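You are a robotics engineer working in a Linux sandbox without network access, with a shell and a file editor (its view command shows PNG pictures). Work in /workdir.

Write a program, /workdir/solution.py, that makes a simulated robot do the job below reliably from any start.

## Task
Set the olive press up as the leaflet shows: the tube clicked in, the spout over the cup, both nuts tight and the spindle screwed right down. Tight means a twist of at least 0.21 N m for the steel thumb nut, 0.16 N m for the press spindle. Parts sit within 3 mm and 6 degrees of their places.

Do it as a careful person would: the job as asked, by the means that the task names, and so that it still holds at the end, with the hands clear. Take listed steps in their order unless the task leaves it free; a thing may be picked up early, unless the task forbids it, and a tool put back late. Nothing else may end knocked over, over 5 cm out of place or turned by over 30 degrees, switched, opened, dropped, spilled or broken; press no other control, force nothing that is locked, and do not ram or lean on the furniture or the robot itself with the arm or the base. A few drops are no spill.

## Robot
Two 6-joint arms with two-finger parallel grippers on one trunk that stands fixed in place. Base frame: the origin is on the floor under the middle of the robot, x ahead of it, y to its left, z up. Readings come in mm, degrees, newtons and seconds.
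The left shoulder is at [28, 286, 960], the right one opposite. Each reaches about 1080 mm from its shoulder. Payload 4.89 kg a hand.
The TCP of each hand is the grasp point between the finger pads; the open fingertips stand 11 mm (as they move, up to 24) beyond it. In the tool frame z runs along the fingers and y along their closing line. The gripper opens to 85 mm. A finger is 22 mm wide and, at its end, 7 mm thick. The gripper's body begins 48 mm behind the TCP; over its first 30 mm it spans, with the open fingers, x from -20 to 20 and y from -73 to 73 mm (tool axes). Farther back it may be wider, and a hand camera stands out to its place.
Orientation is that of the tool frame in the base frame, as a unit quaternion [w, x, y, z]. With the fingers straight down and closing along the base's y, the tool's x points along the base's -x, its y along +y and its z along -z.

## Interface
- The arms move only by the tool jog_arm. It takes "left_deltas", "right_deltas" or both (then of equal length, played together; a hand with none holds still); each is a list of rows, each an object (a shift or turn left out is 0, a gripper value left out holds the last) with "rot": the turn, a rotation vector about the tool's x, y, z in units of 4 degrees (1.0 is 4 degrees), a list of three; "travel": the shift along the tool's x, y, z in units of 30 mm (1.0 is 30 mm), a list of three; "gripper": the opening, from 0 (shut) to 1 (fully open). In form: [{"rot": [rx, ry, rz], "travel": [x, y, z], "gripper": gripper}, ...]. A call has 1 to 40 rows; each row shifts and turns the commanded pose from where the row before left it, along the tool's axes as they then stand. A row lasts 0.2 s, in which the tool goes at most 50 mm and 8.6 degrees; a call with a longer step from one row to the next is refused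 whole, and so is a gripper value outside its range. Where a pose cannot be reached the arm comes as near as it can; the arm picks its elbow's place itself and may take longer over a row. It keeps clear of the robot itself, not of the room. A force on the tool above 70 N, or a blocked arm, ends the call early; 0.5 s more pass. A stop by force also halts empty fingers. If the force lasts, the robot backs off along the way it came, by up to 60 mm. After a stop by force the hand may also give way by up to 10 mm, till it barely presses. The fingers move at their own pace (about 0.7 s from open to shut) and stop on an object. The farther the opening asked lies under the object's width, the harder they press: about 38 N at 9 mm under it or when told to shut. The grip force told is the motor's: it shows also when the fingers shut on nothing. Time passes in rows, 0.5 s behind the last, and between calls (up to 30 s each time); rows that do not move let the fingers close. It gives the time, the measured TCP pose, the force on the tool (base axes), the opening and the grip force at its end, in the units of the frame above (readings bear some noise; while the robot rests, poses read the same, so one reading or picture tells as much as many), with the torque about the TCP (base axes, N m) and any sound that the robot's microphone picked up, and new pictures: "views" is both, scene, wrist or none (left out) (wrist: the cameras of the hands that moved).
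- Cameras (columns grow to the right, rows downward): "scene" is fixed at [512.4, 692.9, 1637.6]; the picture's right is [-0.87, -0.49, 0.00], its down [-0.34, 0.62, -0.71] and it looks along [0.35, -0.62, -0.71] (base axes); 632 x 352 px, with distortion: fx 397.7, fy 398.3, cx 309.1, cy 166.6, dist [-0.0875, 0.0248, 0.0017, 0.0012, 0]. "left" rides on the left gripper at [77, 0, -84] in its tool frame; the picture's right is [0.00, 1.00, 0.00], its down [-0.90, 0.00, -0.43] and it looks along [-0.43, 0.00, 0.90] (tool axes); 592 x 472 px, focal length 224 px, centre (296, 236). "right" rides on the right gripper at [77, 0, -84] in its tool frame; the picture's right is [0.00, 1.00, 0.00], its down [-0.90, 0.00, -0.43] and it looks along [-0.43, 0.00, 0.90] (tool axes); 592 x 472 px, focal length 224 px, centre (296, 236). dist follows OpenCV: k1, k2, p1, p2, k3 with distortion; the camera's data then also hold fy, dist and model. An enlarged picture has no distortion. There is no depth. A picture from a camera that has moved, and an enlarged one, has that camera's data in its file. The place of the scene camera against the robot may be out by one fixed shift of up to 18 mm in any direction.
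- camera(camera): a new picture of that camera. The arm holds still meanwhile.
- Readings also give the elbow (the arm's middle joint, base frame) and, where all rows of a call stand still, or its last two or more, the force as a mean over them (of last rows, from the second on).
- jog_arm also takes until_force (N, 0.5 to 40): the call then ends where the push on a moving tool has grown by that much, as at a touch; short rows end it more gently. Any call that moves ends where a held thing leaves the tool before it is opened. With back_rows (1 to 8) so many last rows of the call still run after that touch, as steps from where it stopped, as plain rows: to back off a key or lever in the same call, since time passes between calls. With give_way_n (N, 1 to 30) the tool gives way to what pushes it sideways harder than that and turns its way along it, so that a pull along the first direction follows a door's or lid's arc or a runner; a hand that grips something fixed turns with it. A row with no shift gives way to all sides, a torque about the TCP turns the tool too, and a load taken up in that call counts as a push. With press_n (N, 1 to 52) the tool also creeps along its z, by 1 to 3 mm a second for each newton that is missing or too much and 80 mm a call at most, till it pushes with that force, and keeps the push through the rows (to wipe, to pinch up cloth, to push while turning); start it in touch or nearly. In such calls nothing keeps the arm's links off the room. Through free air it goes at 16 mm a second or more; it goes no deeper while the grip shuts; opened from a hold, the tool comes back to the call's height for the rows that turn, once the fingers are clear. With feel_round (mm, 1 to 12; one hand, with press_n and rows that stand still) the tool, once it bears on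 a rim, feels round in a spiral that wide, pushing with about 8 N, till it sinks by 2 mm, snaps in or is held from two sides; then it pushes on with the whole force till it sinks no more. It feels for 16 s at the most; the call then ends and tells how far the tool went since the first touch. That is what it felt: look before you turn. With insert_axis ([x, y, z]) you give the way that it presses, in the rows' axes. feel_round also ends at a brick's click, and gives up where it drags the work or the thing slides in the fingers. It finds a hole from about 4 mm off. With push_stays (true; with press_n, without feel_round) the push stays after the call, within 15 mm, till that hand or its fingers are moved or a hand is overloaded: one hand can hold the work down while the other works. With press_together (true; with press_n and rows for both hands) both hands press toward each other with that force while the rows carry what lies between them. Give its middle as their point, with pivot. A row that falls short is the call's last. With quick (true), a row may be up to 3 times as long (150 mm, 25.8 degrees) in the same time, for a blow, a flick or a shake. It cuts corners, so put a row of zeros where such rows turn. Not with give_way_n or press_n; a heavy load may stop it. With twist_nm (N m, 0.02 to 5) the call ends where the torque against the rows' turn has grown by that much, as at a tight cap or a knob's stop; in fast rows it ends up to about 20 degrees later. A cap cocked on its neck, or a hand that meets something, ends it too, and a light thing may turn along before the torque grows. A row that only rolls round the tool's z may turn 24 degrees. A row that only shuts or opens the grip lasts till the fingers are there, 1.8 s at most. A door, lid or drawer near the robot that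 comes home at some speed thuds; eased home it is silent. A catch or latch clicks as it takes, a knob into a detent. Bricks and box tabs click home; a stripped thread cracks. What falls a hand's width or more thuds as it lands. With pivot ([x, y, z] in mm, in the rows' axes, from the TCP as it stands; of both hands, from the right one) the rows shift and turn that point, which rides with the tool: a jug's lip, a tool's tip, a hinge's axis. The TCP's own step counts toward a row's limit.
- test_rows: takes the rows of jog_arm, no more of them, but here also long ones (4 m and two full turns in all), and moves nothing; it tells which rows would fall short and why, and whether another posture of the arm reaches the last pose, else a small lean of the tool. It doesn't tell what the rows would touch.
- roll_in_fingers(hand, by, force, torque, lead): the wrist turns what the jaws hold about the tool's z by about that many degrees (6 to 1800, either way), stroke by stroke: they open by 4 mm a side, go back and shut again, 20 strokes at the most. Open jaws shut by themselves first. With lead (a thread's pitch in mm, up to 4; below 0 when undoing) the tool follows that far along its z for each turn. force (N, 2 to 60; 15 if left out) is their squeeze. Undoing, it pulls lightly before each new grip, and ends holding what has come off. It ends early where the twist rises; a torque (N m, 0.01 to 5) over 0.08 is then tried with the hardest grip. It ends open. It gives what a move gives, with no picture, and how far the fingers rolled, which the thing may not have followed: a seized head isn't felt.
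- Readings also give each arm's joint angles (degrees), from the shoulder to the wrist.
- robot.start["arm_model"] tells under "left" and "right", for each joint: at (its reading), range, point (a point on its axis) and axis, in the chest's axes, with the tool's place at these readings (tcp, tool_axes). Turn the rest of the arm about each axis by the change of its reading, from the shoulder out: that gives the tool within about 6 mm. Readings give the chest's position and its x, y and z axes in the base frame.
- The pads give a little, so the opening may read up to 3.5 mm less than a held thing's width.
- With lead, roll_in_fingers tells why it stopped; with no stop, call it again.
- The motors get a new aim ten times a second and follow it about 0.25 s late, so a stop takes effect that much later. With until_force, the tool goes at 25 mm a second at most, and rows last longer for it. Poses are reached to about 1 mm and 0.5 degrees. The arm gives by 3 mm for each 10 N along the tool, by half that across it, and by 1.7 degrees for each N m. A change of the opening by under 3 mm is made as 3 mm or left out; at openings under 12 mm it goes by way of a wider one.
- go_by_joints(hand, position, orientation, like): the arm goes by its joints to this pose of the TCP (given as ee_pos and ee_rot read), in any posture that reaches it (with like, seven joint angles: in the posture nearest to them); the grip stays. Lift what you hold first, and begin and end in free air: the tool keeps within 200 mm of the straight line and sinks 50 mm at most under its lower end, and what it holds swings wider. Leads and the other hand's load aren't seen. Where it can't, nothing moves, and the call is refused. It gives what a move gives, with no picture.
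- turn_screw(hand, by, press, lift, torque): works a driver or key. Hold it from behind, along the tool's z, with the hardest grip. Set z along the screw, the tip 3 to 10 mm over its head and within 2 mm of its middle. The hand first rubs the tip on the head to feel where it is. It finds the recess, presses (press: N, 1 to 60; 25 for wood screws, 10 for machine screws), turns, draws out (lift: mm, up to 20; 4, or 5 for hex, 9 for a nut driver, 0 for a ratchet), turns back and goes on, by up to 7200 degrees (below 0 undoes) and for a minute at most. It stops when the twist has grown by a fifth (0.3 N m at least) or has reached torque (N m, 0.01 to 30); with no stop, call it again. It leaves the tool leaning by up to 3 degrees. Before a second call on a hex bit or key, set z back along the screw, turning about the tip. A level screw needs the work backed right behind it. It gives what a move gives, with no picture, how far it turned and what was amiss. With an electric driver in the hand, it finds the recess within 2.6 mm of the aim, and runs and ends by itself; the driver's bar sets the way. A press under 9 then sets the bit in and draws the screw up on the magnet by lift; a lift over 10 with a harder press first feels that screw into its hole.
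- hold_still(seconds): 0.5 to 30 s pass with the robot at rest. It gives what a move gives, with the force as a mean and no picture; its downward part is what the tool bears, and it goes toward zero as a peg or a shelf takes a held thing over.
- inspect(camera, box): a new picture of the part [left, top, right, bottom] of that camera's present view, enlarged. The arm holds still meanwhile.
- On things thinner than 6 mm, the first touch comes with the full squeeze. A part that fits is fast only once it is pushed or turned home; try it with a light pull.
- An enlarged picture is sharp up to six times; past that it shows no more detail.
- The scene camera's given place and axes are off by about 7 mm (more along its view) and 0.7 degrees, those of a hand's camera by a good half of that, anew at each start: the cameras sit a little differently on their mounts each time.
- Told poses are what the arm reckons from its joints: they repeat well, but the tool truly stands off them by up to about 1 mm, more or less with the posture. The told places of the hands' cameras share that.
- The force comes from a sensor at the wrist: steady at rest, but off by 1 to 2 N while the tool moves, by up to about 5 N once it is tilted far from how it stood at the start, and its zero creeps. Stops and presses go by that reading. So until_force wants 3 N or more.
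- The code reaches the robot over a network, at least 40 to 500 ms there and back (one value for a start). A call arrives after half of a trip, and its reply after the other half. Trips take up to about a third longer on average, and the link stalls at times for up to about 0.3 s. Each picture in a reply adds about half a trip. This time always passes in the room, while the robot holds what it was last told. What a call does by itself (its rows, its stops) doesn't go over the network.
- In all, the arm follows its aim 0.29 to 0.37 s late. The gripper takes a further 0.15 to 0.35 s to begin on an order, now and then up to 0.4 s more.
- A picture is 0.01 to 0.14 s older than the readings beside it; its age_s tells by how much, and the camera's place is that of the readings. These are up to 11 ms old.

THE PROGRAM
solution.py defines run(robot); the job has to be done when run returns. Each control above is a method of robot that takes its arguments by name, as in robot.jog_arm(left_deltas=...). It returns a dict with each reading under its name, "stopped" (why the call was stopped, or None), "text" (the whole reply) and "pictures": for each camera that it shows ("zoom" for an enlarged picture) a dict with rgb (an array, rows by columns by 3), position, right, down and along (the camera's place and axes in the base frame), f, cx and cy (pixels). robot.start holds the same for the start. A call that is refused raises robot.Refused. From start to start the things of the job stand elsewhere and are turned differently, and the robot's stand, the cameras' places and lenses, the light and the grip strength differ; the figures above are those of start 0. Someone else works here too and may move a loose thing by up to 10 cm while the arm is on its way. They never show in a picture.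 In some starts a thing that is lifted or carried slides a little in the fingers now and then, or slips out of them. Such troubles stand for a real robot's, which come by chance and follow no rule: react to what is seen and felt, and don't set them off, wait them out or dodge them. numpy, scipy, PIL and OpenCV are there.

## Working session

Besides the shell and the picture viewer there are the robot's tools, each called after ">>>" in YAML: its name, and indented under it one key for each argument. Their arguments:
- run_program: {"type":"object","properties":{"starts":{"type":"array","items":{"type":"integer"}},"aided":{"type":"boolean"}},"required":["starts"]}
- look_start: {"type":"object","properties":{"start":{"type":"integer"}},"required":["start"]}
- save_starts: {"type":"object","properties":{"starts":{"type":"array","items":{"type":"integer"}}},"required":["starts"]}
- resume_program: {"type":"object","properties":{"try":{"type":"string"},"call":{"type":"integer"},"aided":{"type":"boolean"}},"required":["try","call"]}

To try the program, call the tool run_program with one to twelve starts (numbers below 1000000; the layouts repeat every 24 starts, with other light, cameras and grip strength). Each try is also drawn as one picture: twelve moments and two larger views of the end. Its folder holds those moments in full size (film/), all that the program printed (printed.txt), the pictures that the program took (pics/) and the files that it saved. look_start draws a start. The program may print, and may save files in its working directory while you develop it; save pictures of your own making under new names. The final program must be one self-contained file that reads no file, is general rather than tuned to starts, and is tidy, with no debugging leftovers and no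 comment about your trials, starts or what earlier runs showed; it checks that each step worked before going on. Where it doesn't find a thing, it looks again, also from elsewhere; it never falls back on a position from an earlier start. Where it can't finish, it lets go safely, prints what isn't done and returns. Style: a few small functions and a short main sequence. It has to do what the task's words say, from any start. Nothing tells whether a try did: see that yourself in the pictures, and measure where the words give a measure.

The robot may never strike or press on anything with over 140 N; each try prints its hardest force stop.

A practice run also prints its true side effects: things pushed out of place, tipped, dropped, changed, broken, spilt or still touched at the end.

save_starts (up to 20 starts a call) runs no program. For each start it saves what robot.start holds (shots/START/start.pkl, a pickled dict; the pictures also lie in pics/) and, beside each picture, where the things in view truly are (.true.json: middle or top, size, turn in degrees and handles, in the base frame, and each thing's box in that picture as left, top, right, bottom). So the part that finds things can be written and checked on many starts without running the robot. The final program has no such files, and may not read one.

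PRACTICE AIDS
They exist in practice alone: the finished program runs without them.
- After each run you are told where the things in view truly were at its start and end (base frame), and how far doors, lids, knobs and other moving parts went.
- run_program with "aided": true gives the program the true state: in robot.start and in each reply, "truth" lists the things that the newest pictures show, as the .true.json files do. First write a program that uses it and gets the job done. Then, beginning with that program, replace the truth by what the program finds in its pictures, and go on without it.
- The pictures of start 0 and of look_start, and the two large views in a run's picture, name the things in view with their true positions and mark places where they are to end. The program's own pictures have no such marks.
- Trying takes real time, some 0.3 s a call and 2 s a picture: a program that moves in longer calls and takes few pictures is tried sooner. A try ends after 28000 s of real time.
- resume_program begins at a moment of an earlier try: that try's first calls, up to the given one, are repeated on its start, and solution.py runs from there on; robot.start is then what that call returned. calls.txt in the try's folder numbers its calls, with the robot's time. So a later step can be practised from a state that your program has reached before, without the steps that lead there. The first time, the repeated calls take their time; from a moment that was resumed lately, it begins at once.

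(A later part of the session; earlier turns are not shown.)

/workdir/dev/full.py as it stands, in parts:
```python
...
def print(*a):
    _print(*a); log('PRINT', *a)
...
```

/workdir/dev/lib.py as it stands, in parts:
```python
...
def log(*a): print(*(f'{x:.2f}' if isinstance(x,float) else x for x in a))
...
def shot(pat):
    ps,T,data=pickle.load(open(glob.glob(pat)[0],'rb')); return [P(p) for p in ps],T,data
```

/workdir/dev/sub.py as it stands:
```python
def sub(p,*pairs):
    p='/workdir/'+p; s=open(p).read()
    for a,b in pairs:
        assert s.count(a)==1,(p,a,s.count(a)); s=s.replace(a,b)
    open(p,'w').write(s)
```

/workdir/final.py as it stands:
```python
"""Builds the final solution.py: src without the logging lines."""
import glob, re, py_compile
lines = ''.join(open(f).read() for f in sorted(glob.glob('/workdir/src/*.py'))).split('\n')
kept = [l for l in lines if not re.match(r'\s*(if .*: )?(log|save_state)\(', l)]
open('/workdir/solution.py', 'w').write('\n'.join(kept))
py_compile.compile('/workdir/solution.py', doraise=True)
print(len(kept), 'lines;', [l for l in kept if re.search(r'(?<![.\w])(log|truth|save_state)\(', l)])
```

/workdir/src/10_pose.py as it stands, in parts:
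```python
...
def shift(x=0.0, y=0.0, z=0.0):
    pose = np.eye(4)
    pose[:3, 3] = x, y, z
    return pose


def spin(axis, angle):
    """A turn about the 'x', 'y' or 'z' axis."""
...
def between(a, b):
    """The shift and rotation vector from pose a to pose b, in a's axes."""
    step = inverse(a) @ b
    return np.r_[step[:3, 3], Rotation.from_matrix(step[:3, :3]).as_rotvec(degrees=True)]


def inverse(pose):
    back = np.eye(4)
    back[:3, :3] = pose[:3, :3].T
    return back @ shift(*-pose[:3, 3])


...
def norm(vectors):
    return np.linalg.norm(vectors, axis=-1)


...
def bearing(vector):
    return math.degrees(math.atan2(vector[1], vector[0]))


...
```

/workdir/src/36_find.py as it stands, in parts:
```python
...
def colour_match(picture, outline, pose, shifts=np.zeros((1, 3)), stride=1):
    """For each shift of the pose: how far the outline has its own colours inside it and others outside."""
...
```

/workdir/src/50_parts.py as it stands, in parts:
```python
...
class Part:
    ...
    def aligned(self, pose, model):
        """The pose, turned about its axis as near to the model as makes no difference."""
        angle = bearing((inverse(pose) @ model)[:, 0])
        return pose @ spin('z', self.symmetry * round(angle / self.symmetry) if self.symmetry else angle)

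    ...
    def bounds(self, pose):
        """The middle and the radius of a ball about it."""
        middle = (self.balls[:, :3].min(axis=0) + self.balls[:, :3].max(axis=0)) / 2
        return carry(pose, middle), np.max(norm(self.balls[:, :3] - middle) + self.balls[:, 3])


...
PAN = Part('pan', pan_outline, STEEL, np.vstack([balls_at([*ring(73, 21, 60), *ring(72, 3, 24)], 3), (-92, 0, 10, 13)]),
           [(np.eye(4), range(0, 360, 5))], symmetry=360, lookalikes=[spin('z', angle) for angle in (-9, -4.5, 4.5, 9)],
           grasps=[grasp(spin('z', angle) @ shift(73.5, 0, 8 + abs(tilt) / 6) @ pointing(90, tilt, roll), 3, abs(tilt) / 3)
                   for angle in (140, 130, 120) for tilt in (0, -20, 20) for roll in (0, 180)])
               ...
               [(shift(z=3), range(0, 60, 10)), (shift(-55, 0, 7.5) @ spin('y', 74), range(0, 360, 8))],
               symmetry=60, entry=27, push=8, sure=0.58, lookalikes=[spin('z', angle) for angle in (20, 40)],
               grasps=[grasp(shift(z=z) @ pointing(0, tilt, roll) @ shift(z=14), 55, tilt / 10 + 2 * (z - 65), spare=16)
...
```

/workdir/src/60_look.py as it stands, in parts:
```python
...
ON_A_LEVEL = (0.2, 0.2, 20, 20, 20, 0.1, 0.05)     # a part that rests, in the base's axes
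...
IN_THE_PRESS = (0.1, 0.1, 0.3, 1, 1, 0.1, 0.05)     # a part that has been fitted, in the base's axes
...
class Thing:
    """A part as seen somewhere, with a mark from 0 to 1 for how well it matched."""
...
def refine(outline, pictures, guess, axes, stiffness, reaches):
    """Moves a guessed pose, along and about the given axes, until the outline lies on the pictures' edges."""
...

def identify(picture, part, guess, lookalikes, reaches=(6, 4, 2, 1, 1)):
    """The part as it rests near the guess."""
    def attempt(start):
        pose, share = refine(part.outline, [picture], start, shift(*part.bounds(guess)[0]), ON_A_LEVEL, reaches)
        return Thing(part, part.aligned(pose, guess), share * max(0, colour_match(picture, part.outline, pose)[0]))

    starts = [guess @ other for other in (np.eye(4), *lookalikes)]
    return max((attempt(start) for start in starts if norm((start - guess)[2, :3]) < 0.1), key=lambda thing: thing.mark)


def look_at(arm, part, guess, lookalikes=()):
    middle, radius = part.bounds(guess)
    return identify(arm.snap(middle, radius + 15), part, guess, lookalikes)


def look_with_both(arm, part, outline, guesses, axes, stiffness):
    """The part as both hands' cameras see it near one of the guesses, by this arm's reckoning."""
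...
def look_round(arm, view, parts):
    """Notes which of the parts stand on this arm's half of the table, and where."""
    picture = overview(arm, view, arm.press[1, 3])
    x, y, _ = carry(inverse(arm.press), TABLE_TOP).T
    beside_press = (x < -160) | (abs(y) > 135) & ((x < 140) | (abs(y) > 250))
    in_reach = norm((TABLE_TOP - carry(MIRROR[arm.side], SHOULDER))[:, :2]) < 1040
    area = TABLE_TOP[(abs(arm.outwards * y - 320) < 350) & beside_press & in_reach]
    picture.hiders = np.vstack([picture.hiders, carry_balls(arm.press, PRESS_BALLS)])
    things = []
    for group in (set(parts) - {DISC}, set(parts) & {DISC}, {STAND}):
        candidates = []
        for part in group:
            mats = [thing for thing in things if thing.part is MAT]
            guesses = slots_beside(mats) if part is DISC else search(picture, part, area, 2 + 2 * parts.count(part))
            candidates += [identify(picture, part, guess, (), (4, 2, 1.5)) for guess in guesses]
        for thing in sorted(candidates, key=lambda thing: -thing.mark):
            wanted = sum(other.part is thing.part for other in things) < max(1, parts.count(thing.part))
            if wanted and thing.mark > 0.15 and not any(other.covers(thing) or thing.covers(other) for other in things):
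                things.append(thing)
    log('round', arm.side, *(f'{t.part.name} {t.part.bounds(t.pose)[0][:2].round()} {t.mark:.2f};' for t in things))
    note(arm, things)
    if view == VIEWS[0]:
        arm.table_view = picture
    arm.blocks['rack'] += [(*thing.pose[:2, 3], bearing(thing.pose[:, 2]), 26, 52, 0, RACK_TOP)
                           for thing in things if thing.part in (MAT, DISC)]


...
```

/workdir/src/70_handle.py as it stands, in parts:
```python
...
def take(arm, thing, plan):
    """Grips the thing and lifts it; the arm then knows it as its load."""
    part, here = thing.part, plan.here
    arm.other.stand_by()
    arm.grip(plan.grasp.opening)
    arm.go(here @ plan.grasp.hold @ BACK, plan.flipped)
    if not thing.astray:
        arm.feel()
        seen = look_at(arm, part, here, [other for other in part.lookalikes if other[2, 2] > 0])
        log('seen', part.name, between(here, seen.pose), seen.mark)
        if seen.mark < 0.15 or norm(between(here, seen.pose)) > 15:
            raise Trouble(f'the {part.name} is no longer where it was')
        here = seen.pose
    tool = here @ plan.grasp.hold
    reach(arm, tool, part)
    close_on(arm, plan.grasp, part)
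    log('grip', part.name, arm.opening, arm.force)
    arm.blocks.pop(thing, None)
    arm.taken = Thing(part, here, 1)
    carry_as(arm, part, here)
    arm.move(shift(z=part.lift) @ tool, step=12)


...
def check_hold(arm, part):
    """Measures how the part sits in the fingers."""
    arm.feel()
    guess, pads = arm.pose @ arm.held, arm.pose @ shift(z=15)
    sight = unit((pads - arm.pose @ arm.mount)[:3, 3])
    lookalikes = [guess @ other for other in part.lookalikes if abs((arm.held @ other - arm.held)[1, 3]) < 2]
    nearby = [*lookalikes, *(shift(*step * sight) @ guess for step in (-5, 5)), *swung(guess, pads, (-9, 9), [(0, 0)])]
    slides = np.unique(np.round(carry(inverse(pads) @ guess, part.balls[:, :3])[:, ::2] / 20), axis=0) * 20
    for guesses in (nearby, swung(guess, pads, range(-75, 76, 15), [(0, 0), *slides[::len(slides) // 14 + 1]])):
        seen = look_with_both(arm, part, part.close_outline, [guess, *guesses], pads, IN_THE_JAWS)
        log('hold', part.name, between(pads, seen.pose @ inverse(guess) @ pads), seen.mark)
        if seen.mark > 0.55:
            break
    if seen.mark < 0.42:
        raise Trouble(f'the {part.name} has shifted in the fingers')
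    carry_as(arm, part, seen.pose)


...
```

```bash
cd /workdir && cp -r src old/src_037 && cd dev && python3 - <<'E'
import os; os.chdir('/workdir')
import sys; sys.path.insert(0,'dev')
from sub import sub
sub('src/50_parts.py',
 ("lookalikes=[spin('z', angle) for angle in (-9, -4.5, 4.5, 9)]","lookalikes=[spin('z', angle) for angle in range(6, 360, 6)]"),
 ("lookalikes=[spin('z', angle) for angle in (20, 40)]","lookalikes=[spin('z', angle) for angle in (-20, 20)]"))
sub('src/60_look.py',
 ('''def identify(picture, part, guess, lookalikes, reaches=(6, 4, 2, 1, 1)):
    """The part as it rests near the guess."""
    def attempt(start):
        pose, share = refine(part.outline, [picture], start, shift(*part.bounds(guess)[0]), ON_A_LEVEL, reaches)
        return Thing(part, part.aligned(pose, guess), share * max(0, colour_match(picture, part.outline, pose)[0]))

''','''def identify(picture, part, guess, lookalikes, enlarged):
    """The part as it rests near the guess; in an enlarged picture, edges that match well make up for its colour."""
    def attempt(start):
        reaches = (6, 4, 2, 1, 1) if enlarged else (4, 2, 1.5)
        pose, share = refine(part.outline, [picture], start, shift(*part.bounds(guess)[0]), ON_A_LEVEL, reaches)
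        colour = max(0, colour_match(picture, part.outline, pose)[0], enlarged * (2 * share - 1.3))
        return Thing(part, part.aligned(pose, guess), share * colour)

'''),
 ("part, guess, lookalikes)\n\n\ndef look_with_both","part, guess, lookalikes, True)\n\n\ndef look_with_both"),
 ("identify(picture, part, guess, (), (4, 2, 1.5))","identify(picture, part, guess, (), False)"))
sub('src/70_handle.py',
 ('''[other for other in part.lookalikes if other[2, 2] > 0])
        log('seen', part.name, between(here, seen.pose), seen.mark)
        if seen.mark < 0.15 or norm(between(here, seen.pose)) > 15:''','''[other for other in part.lookalikes if other.diagonal().min() > 0.9])
        log('seen', part.name, between(here, seen.pose), seen.mark)
        if seen.mark < 0.15 or norm(between(here, seen.pose)[:3]) > 15 or norm(between(here, seen.pose)[3:]) > 25:'''),
 ("for other in part.lookalikes if abs((arm.held @ other - arm.held)[1, 3]) < 2]","for other in part.lookalikes if other[0, 0] > 0.9 and abs((arm.held @ other - arm.held)[1, 3]) < 2]"))
E
cd /workdir; cat > dev/pan2.py <<'E'
import sys,time; sys.path.insert(0,'/workdir/dev')
from lib import *
fs=sorted(glob.glob('/workdir/runs/03[67]_start*/f*_seat_pan.pkl'))[int(sys.argv[1])::2]
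for f in fs:
    ps,T,(guesses,axes,press,tr)=shot(f); t0=time.time(); goal=guesses[0]; radius=PAN.bounds(goal)[1]
    res=[]
    for g in [goal]+[goal@o for o in PAN.lookalikes]:
        for reaches in ((6, 4, 3, 2, 1, 1), (radius / 8 + 4, 5, 3, 2, 1, 1)):
            pose,share=refine(PAN.seat_outline,ps,g,axes,IN_THE_PRESS,reaches); res.append((share,bearing((inverse(goal)@pose)[:,0])))
    res.sort(reverse=True)
    other=[r for r in res if abs((r[1]-res[0][1]+180)%360-180)>4][0]
    print(f[14:],'best %.2f %.1f  next %.2f %.1f'%(*res[0],*other),'%.0fs'%(time.time()-t0),flush=True)
E
(python3 dev/pan2.py 0 > /tmp/p0.txt &  python3 dev/pan2.py 1 > /tmp/p1.txt; wait); paste /tmp/p0.txt /tmp/p1.txt | cut -c1-170
```

```text
036_start72/f0116_seat_pan.pkl best 0.90 0.0  next 0.80 10.0 20s	036_start73/f0113_seat_pan.pkl best 0.89 0.2  next 0.78 -9.8 19s
036_start74/f0104_seat_pan.pkl best 0.88 0.1  next 0.77 -136.4 19s	036_start75/f0111_seat_pan.pkl best 0.92 -0.3  next 0.81 9.8 19s
036_start76/f0115_seat_pan.pkl best 0.88 -0.2  next 0.79 -10.3 21s	036_start77/f0134_seat_pan.pkl best 0.88 -0.2  next 0.80 9.9 20s
036_start78/f0116_seat_pan.pkl best 0.90 0.8  next 0.79 -9.3 20s	036_start79/f0118_seat_pan.pkl best 0.90 0.1  next 0.79 10.1 20s
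036_start80/f0114_seat_pan.pkl best 0.93 0.2  next 0.81 -9.9 20s	036_start81/f0113_seat_pan.pkl best 0.88 0.3  next 0.78 -9.6 20s
036_start82/f0115_seat_pan.pkl best 0.91 0.1  next 0.81 -10.1 20s	036_start83/f0111_seat_pan.pkl best 0.89 -0.0  next 0.80 10.2 20s
037_start84/f0115_seat_pan.pkl best 0.91 0.2  next 0.80 -9.7 20s	037_start85/f0142_seat_pan.pkl best 0.89 0.1  next 0.79 10.3 19s
037_start86/f0110_seat_pan.pkl best 0.88 0.2  next 0.77 -10.0 19s	037_start87/f0111_seat_pan.pkl best 0.92 -0.1  next 0.79 9.8 20s
037_start88/f0112_seat_pan.pkl best 0.91 -0.2  next 0.78 -10.3 20s	037_start89/f0118_seat_pan.pkl best 0.90 0.5  next 0.79 -170.6 19s
037_start90/f0119_seat_pan.pkl best 0.90 0.5  next 0.80 -9.7 20s	037_start90/f0169_seat_pan.pkl best 0.89 0.5  next 0.79 -9.5 20s
037_start91/f0113_seat_pan.pkl best 0.90 0.2  next 0.79 10.1 19s	037_start92/f0107_seat_pan.pkl best 0.90 0.4  next 0.80 10.5 20s
037_start93/f0115_seat_pan.pkl best 0.85 -0.2  next 0.75 9.9 20s	037_start94/f0113_seat_pan.pkl best 0.90 53.6  next 0.80 42.9 20s
037_start94/f0162_seat_pan.pkl best 0.90 -0.2  next 0.79 -10.2 20s	037_start95/f0123_seat_pan.pkl best 0.89 -0.1  next 0.79 -10.0 19s
```

```bash
cd /workdir && python3 final.py && sed -n 20,205p solution.py; sed -n 60,115p src/34_shapes.py; awk 'length>140' solution.py | wc -l; grep -n "open(\|pickle\|truth\|import " solution.py
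```

```text
1553 lines; []


# ---------------------------------------------------------------- poses

def shift(x=0.0, y=0.0, z=0.0):
    pose = np.eye(4)
    pose[:3, 3] = x, y, z
    return pose


def spin(axis, angle):
    """A turn about the 'x', 'y' or 'z' axis."""
    i, j = {'x': (1, 2), 'y': (2, 0), 'z': (0, 1)}[axis]
    c, s = math.cos(math.radians(angle)), math.sin(math.radians(angle))
    pose = np.eye(4)
    pose[i, i], pose[i, j], pose[j, i], pose[j, j] = c, -s, s, c
    return pose


def nudge(six):
    """The pose made of a shift and a rotation vector."""
    pose = shift(*six[:3])
    pose[:3, :3] = Rotation.from_rotvec(six[3:], degrees=True).as_matrix()
    return pose


def between(a, b):
    """The shift and rotation vector from pose a to pose b, in a's axes."""
    step = inverse(a) @ b
    return np.r_[step[:3, 3], Rotation.from_matrix(step[:3, :3]).as_rotvec(degrees=True)]


def inverse(pose):
    back = np.eye(4)
    back[:3, :3] = pose[:3, :3].T
    return back @ shift(*-pose[:3, 3])


def carry(pose, points):
    return np.asarray(points, float) @ pose[:3, :3].T + pose[:3, 3]


def carry_balls(pose, balls):
    return np.c_[carry(pose, balls[:, :3]), balls[:, 3]]


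def norm(vectors):
    return np.linalg.norm(vectors, axis=-1)


def unit(vectors):
    return vectors / np.maximum(norm(vectors), 1e-9)[..., None]


def bearing(vector):
    return math.degrees(math.atan2(vector[1], vector[0]))


def pointing(azimuth=0, tilt=0, roll=0):
    """The tool's attitude: fingers down, tilted to point towards an azimuth, rolled about itself."""
    return spin('z', azimuth) @ spin('y', 180 - tilt) @ spin('z', roll)


# ---------------------------------------------------------------- the arms' build

SHOULDER = np.array([60.0, -420.0, 960.0])      # of the right arm; the left one is its mirror image
UPPER_ARM, FOREARM, WRIST_SIDE, WRIST_NECK, HAND = 425.0, 392.0, 134.0, 100.0, 242.0
JOINT_LOW = np.array([-100, -60, 12, -60, -160, -170])
JOINT_HIGH = np.array([100, 105, 155, 265, 160, 170])
MIRROR = {'right': np.eye(4), 'left': np.diag([1.0, -1.0, 1.0, 1.0])}


def forward(side, joints):
    """The tool's pose, and the places of the elbow and the three wrist joints."""
    elbow = shift(*SHOULDER) @ spin('z', joints[0]) @ spin('y', joints[1]) @ shift(z=UPPER_ARM)
    first = elbow @ spin('y', joints[2]) @ shift(z=FOREARM)
    second = first @ shift(y=WRIST_SIDE) @ spin('y', -joints[3])
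    third = second @ shift(x=WRIST_NECK) @ spin('x', 90 - joints[4])
    tool = third @ spin('z', -joints[5]) @ pointing() @ shift(z=HAND)
    links = carry(MIRROR[side], [link[:3, 3] for link in (elbow, first, second, third)])
    return MIRROR[side] @ tool @ MIRROR[side], links


def backward(side, tool, flipped=False):
    """The joint angles for a pose of the tool, or None where the arm cannot take it."""
    tool = MIRROR[side] @ tool @ MIRROR[side]
    wrist = tool[:3, 3] - HAND * tool[:3, 2] - SHOULDER
    if norm(wrist[:2]) < 2 * WRIST_SIDE:
        return None
    pan = bearing(wrist) - math.degrees(math.asin(WRIST_SIDE / norm(wrist[:2])))
    turns = (spin('z', -pan) @ tool @ pointing())[:3, :3]
    sign = -1 if flipped else 1
    pitch = bearing(sign * turns[[2, 0], 2])
    swing = bearing([-turns[1, 2], sign * norm(turns[1, :2])])
    roll = -bearing(sign * turns[1, [1, 0]])
    x, _, z = carry(spin('z', -pan), wrist) - WRIST_NECK * spin('y', pitch)[:3, 0]
    cosine = (x * x + z * z - UPPER_ARM ** 2 - FOREARM ** 2) / (2 * UPPER_ARM * FOREARM)
    if abs(cosine) > 1:
        return None
    bend = math.acos(cosine)
    lift = bearing([z, x]) - bearing([UPPER_ARM + FOREARM * cosine, FOREARM * math.sin(bend)])
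    bend = math.degrees(bend)
    joints = np.array([pan, lift, bend, (lift + bend - pitch + 76) % 360 - 76, swing, roll])
    inside = np.all(joints > JOINT_LOW) and np.all(joints < JOINT_HIGH) and abs(joints[4]) > 20
    return joints if inside else None


def tip_length(opening):
    """How far the fingertips stand beyond the TCP."""
    return 24 - 13.4 * (opening / 85) ** 2.8


@functools.lru_cache
def hand_balls(opening):
    """Balls (x, y, z, radius) in the tool's axes that cover the gripper and its camera."""
    tip, half = tip_length(opening), opening / 2
    profile = (3.5, 4, 4), (6.5, 13, 6.5), (6.5, 22, 6.5), (6.5, 31, 6.5), (9, 46, 9), (25, 50, 8)
    finger = [(x, half + y, tip - back, r) for y, back, r in profile for x in ((-7, 0, 7) if r < 7 else (-7, 7))]
    finger += [(0, half / 2 + 40, tip / 2 - 60, 14), (0, 58, -74, 15), (0, 20, -76, 24)]
    body = [(82, 0, -100, 21), (-42, 0, -102, 24), (0, 0, -125, 42), (0, 0, -165, 42), (0, 0, -205, 45)]
    return np.vstack([finger, np.multiply(finger, (1, -1, 1, 1)), body])


def arm_balls(side, joints, opening, load=()):
    """Balls in the base frame that cover the forearm, the wrist, the hand and its load."""
    tool, links = forward(side, joints)
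    hand = np.vstack([hand_balls(opening), *load])
    limbs = np.vstack([np.linspace(links[0], links[1], 6), np.linspace(links[1], links[3], 3)[1:], links[2]])
    return np.vstack([carry_balls(tool, hand), np.c_[limbs, np.full(len(limbs), 58)]])


def gaps(balls, blocks):
    """The gap from each ball to each upright block (x, y, yaw, half length, half width, rounding, top)."""
    x, y, yaw, length, width, rounding, top = blocks.T
    dx, dy = balls[:, :1] - x, balls[:, 1:2] - y
    c, s = np.cos(np.radians(yaw)), np.sin(np.radians(yaw))
    beside = np.hypot(np.maximum(abs(c * dx + s * dy) - length, 0), np.maximum(abs(c * dy - s * dx) - width, 0))
    beside, above = beside - rounding, balls[:, 2:3] - top
    return np.where((beside > 0) & (above > 0), np.hypot(beside, above), np.maximum(beside, above)) - balls[:, 3:]


# ---------------------------------------------------------------- pictures

class Picture:
    """A picture with its camera, and the balls that may hide things in it."""

    def __init__(self, shot, correction, hiders, wood=None):
        self.rgb = shot['rgb'].astype(np.float32)
        self.told = np.eye(4)
        self.told[:3] = np.column_stack([shot[key] for key in ('right', 'down', 'along', 'position')])
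        self.camera = self.told @ correction
        self.f, self.centre = shot['f'], np.array([shot['cx'], shot['cy']]) - 0.5
        self.hiders, self.wood = hiders, wood

    def project(self, points):
        local = carry(inverse(self.camera), points)
        return self.centre + self.f * local[..., :2] / np.maximum(local[..., 2:], 1)

    def pixel_size(self, points):
        return carry(inverse(self.camera), points)[..., 2] / self.f

    def sample(self, pixels, image=None):
        x, y = np.moveaxis(pixels.astype(np.float32), -1, 0)
        return cv2.remap(self.rgb if image is None else image, x, y, cv2.INTER_LINEAR, borderMode=cv2.BORDER_REPLICATE)

    def shows(self, points):
        """Which of the points lie in the picture and are not hidden."""
        pixels = self.project(points)
        seen = np.all((pixels > 3) & (pixels < np.array(self.rgb.shape[1::-1]) - 4), axis=-1)
        rays = points - self.camera[:3, 3]
        lengths = norm(rays)
        for ball in self.hiders:
            offset = ball[:3] - self.camera[:3, 3]
            along = np.clip(rays @ offset / lengths, 0, lengths)
            seen &= offset @ offset - along * (2 * (rays @ offset) / lengths - along) > ball[3] ** 2
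        return seen


# ---------------------------------------------------------------- fitting outlines to pictures
# An outline is an array of rows (point, tangent, tint). The tint is how the colour on the left of
# the edge differs from that on its right, as the camera sees it; with ANY, every contrast counts.

ANY, LIGHT, DARK, STEEL = (0, 0, 0), (0.3, 0.5, 0.8), (-0.58, -0.58, -0.58), (-0.3, 0.1, 0.95)
BLUE, BLACK, BROWN = (-0.75, -0.6, -0.2), (-0.85, -0.5, -0.1), (-0.7, -0.65, -0.3)
RED, OLIVE = (0.1, -0.95, -0.2), (-1.0, 1.7, -0.9)

    """Its rim, which is all that stands out while it is on edge."""
    rim = np.vstack([circle(60, -2, tint, count=120), backwards(circle(60, 2, tint, count=120))])
    return rim[np.tile(near_side(rim[:120], eye), 2)]


def disc_face(eye):
    face = math.copysign(2, eye[2])
    return np.vstack([circle(60, face, count=90), circle(12.5, face, count=30)]) if abs(eye[2]) > 40 else disc_outline(eye, ANY)


def block_outline(eye):
    return np.vstack([silhouette(eye, lathe((58, 0), (58, 12)), BROWN), circle(22, 36, count=32)])


def block_top(eye):
    """Its plate's upper rim and its knob, which stand out against the press as well."""
    rim = circle(58, 12, count=90)
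    return np.vstack([rim[clear_of(rim, eye, 24, 36)], circle(22, 36, count=32), silhouette(eye, lathe((22, 12), (22, 36)), ANY, 40)])


def beam_outline(eye):
    top = loop(rectangle(20, 125, 24))
    return np.vstack([silhouette(eye, np.vstack([rectangle(20, 125), top[:, :3]]), RED, 116), top[near_side(top, eye)],
                      circle(8.3, 24, DARK, count=20), *(circle(4.5, 24, DARK, 0, y, 16) for y in POSTS)])


def nut_outline(eye):
    return np.vstack([circle(14, 17, STEEL), circle(4.1, 17, DARK, count=24)])


def nut_body(eye):
    """Its whole outline, which holds from any side."""
    body, collar = silhouette(eye, lathe((13.7, 6), (14.7, 7), (14.7, 16), (13.7, 17)), ANY, 48), circle(9, 0, count=36)
    if eye[2] < 0:
        return np.vstack([body, collar, backwards(circle(4.1, 0, DARK, count=16))])
    top = [circle(13.7, 17, count=32), circle(4.1, 17, DARK, count=16)] if eye[2] > 30 else []
    return np.vstack([body, collar[near_side(collar, eye) & clear_of(collar, eye, 14, 6.5)], *top])


def on_the_knob(points):
    """The points, moved in or out to the six-lobed side of the spindle's knob."""
    x, y, z = points.T
    radius = 25.2 + 2.3 * np.cos(6 * np.arctan2(y, x)) - np.maximum(z - 70, 0)
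    return np.c_[unit(points[:, :2]) * radius[:, None], z]


def spindle_outline(eye):
    knob = silhouette(eye, on_the_knob(lathe((1, 57), (1, 70), (1, 73))), BLACK, 90)
    shaft = silhouette(eye, lathe((6, 0), (7.6, 2), (7.6, 50)), STEEL, 56)
    return np.vstack([loop(on_the_knob(knob[:, :3]), BLACK), shaft[clear_of(shaft, eye, 28, 56) & (shaft[:, 2] < 48)]])


def stand_outline(eye):
    return np.vstack([circle(8.5, 30, DARK), loop(rectangle(28, 28, 30))])


4
5:import contextlib
6:import dataclasses
7:import functools
8:import itertools
9:import math
11:import cv2
12:import numpy as np
13:from scipy.ndimage import gaussian_filter1d
14:from scipy.optimize import least_squares
15:from scipy.spatial.transform import Rotation
```

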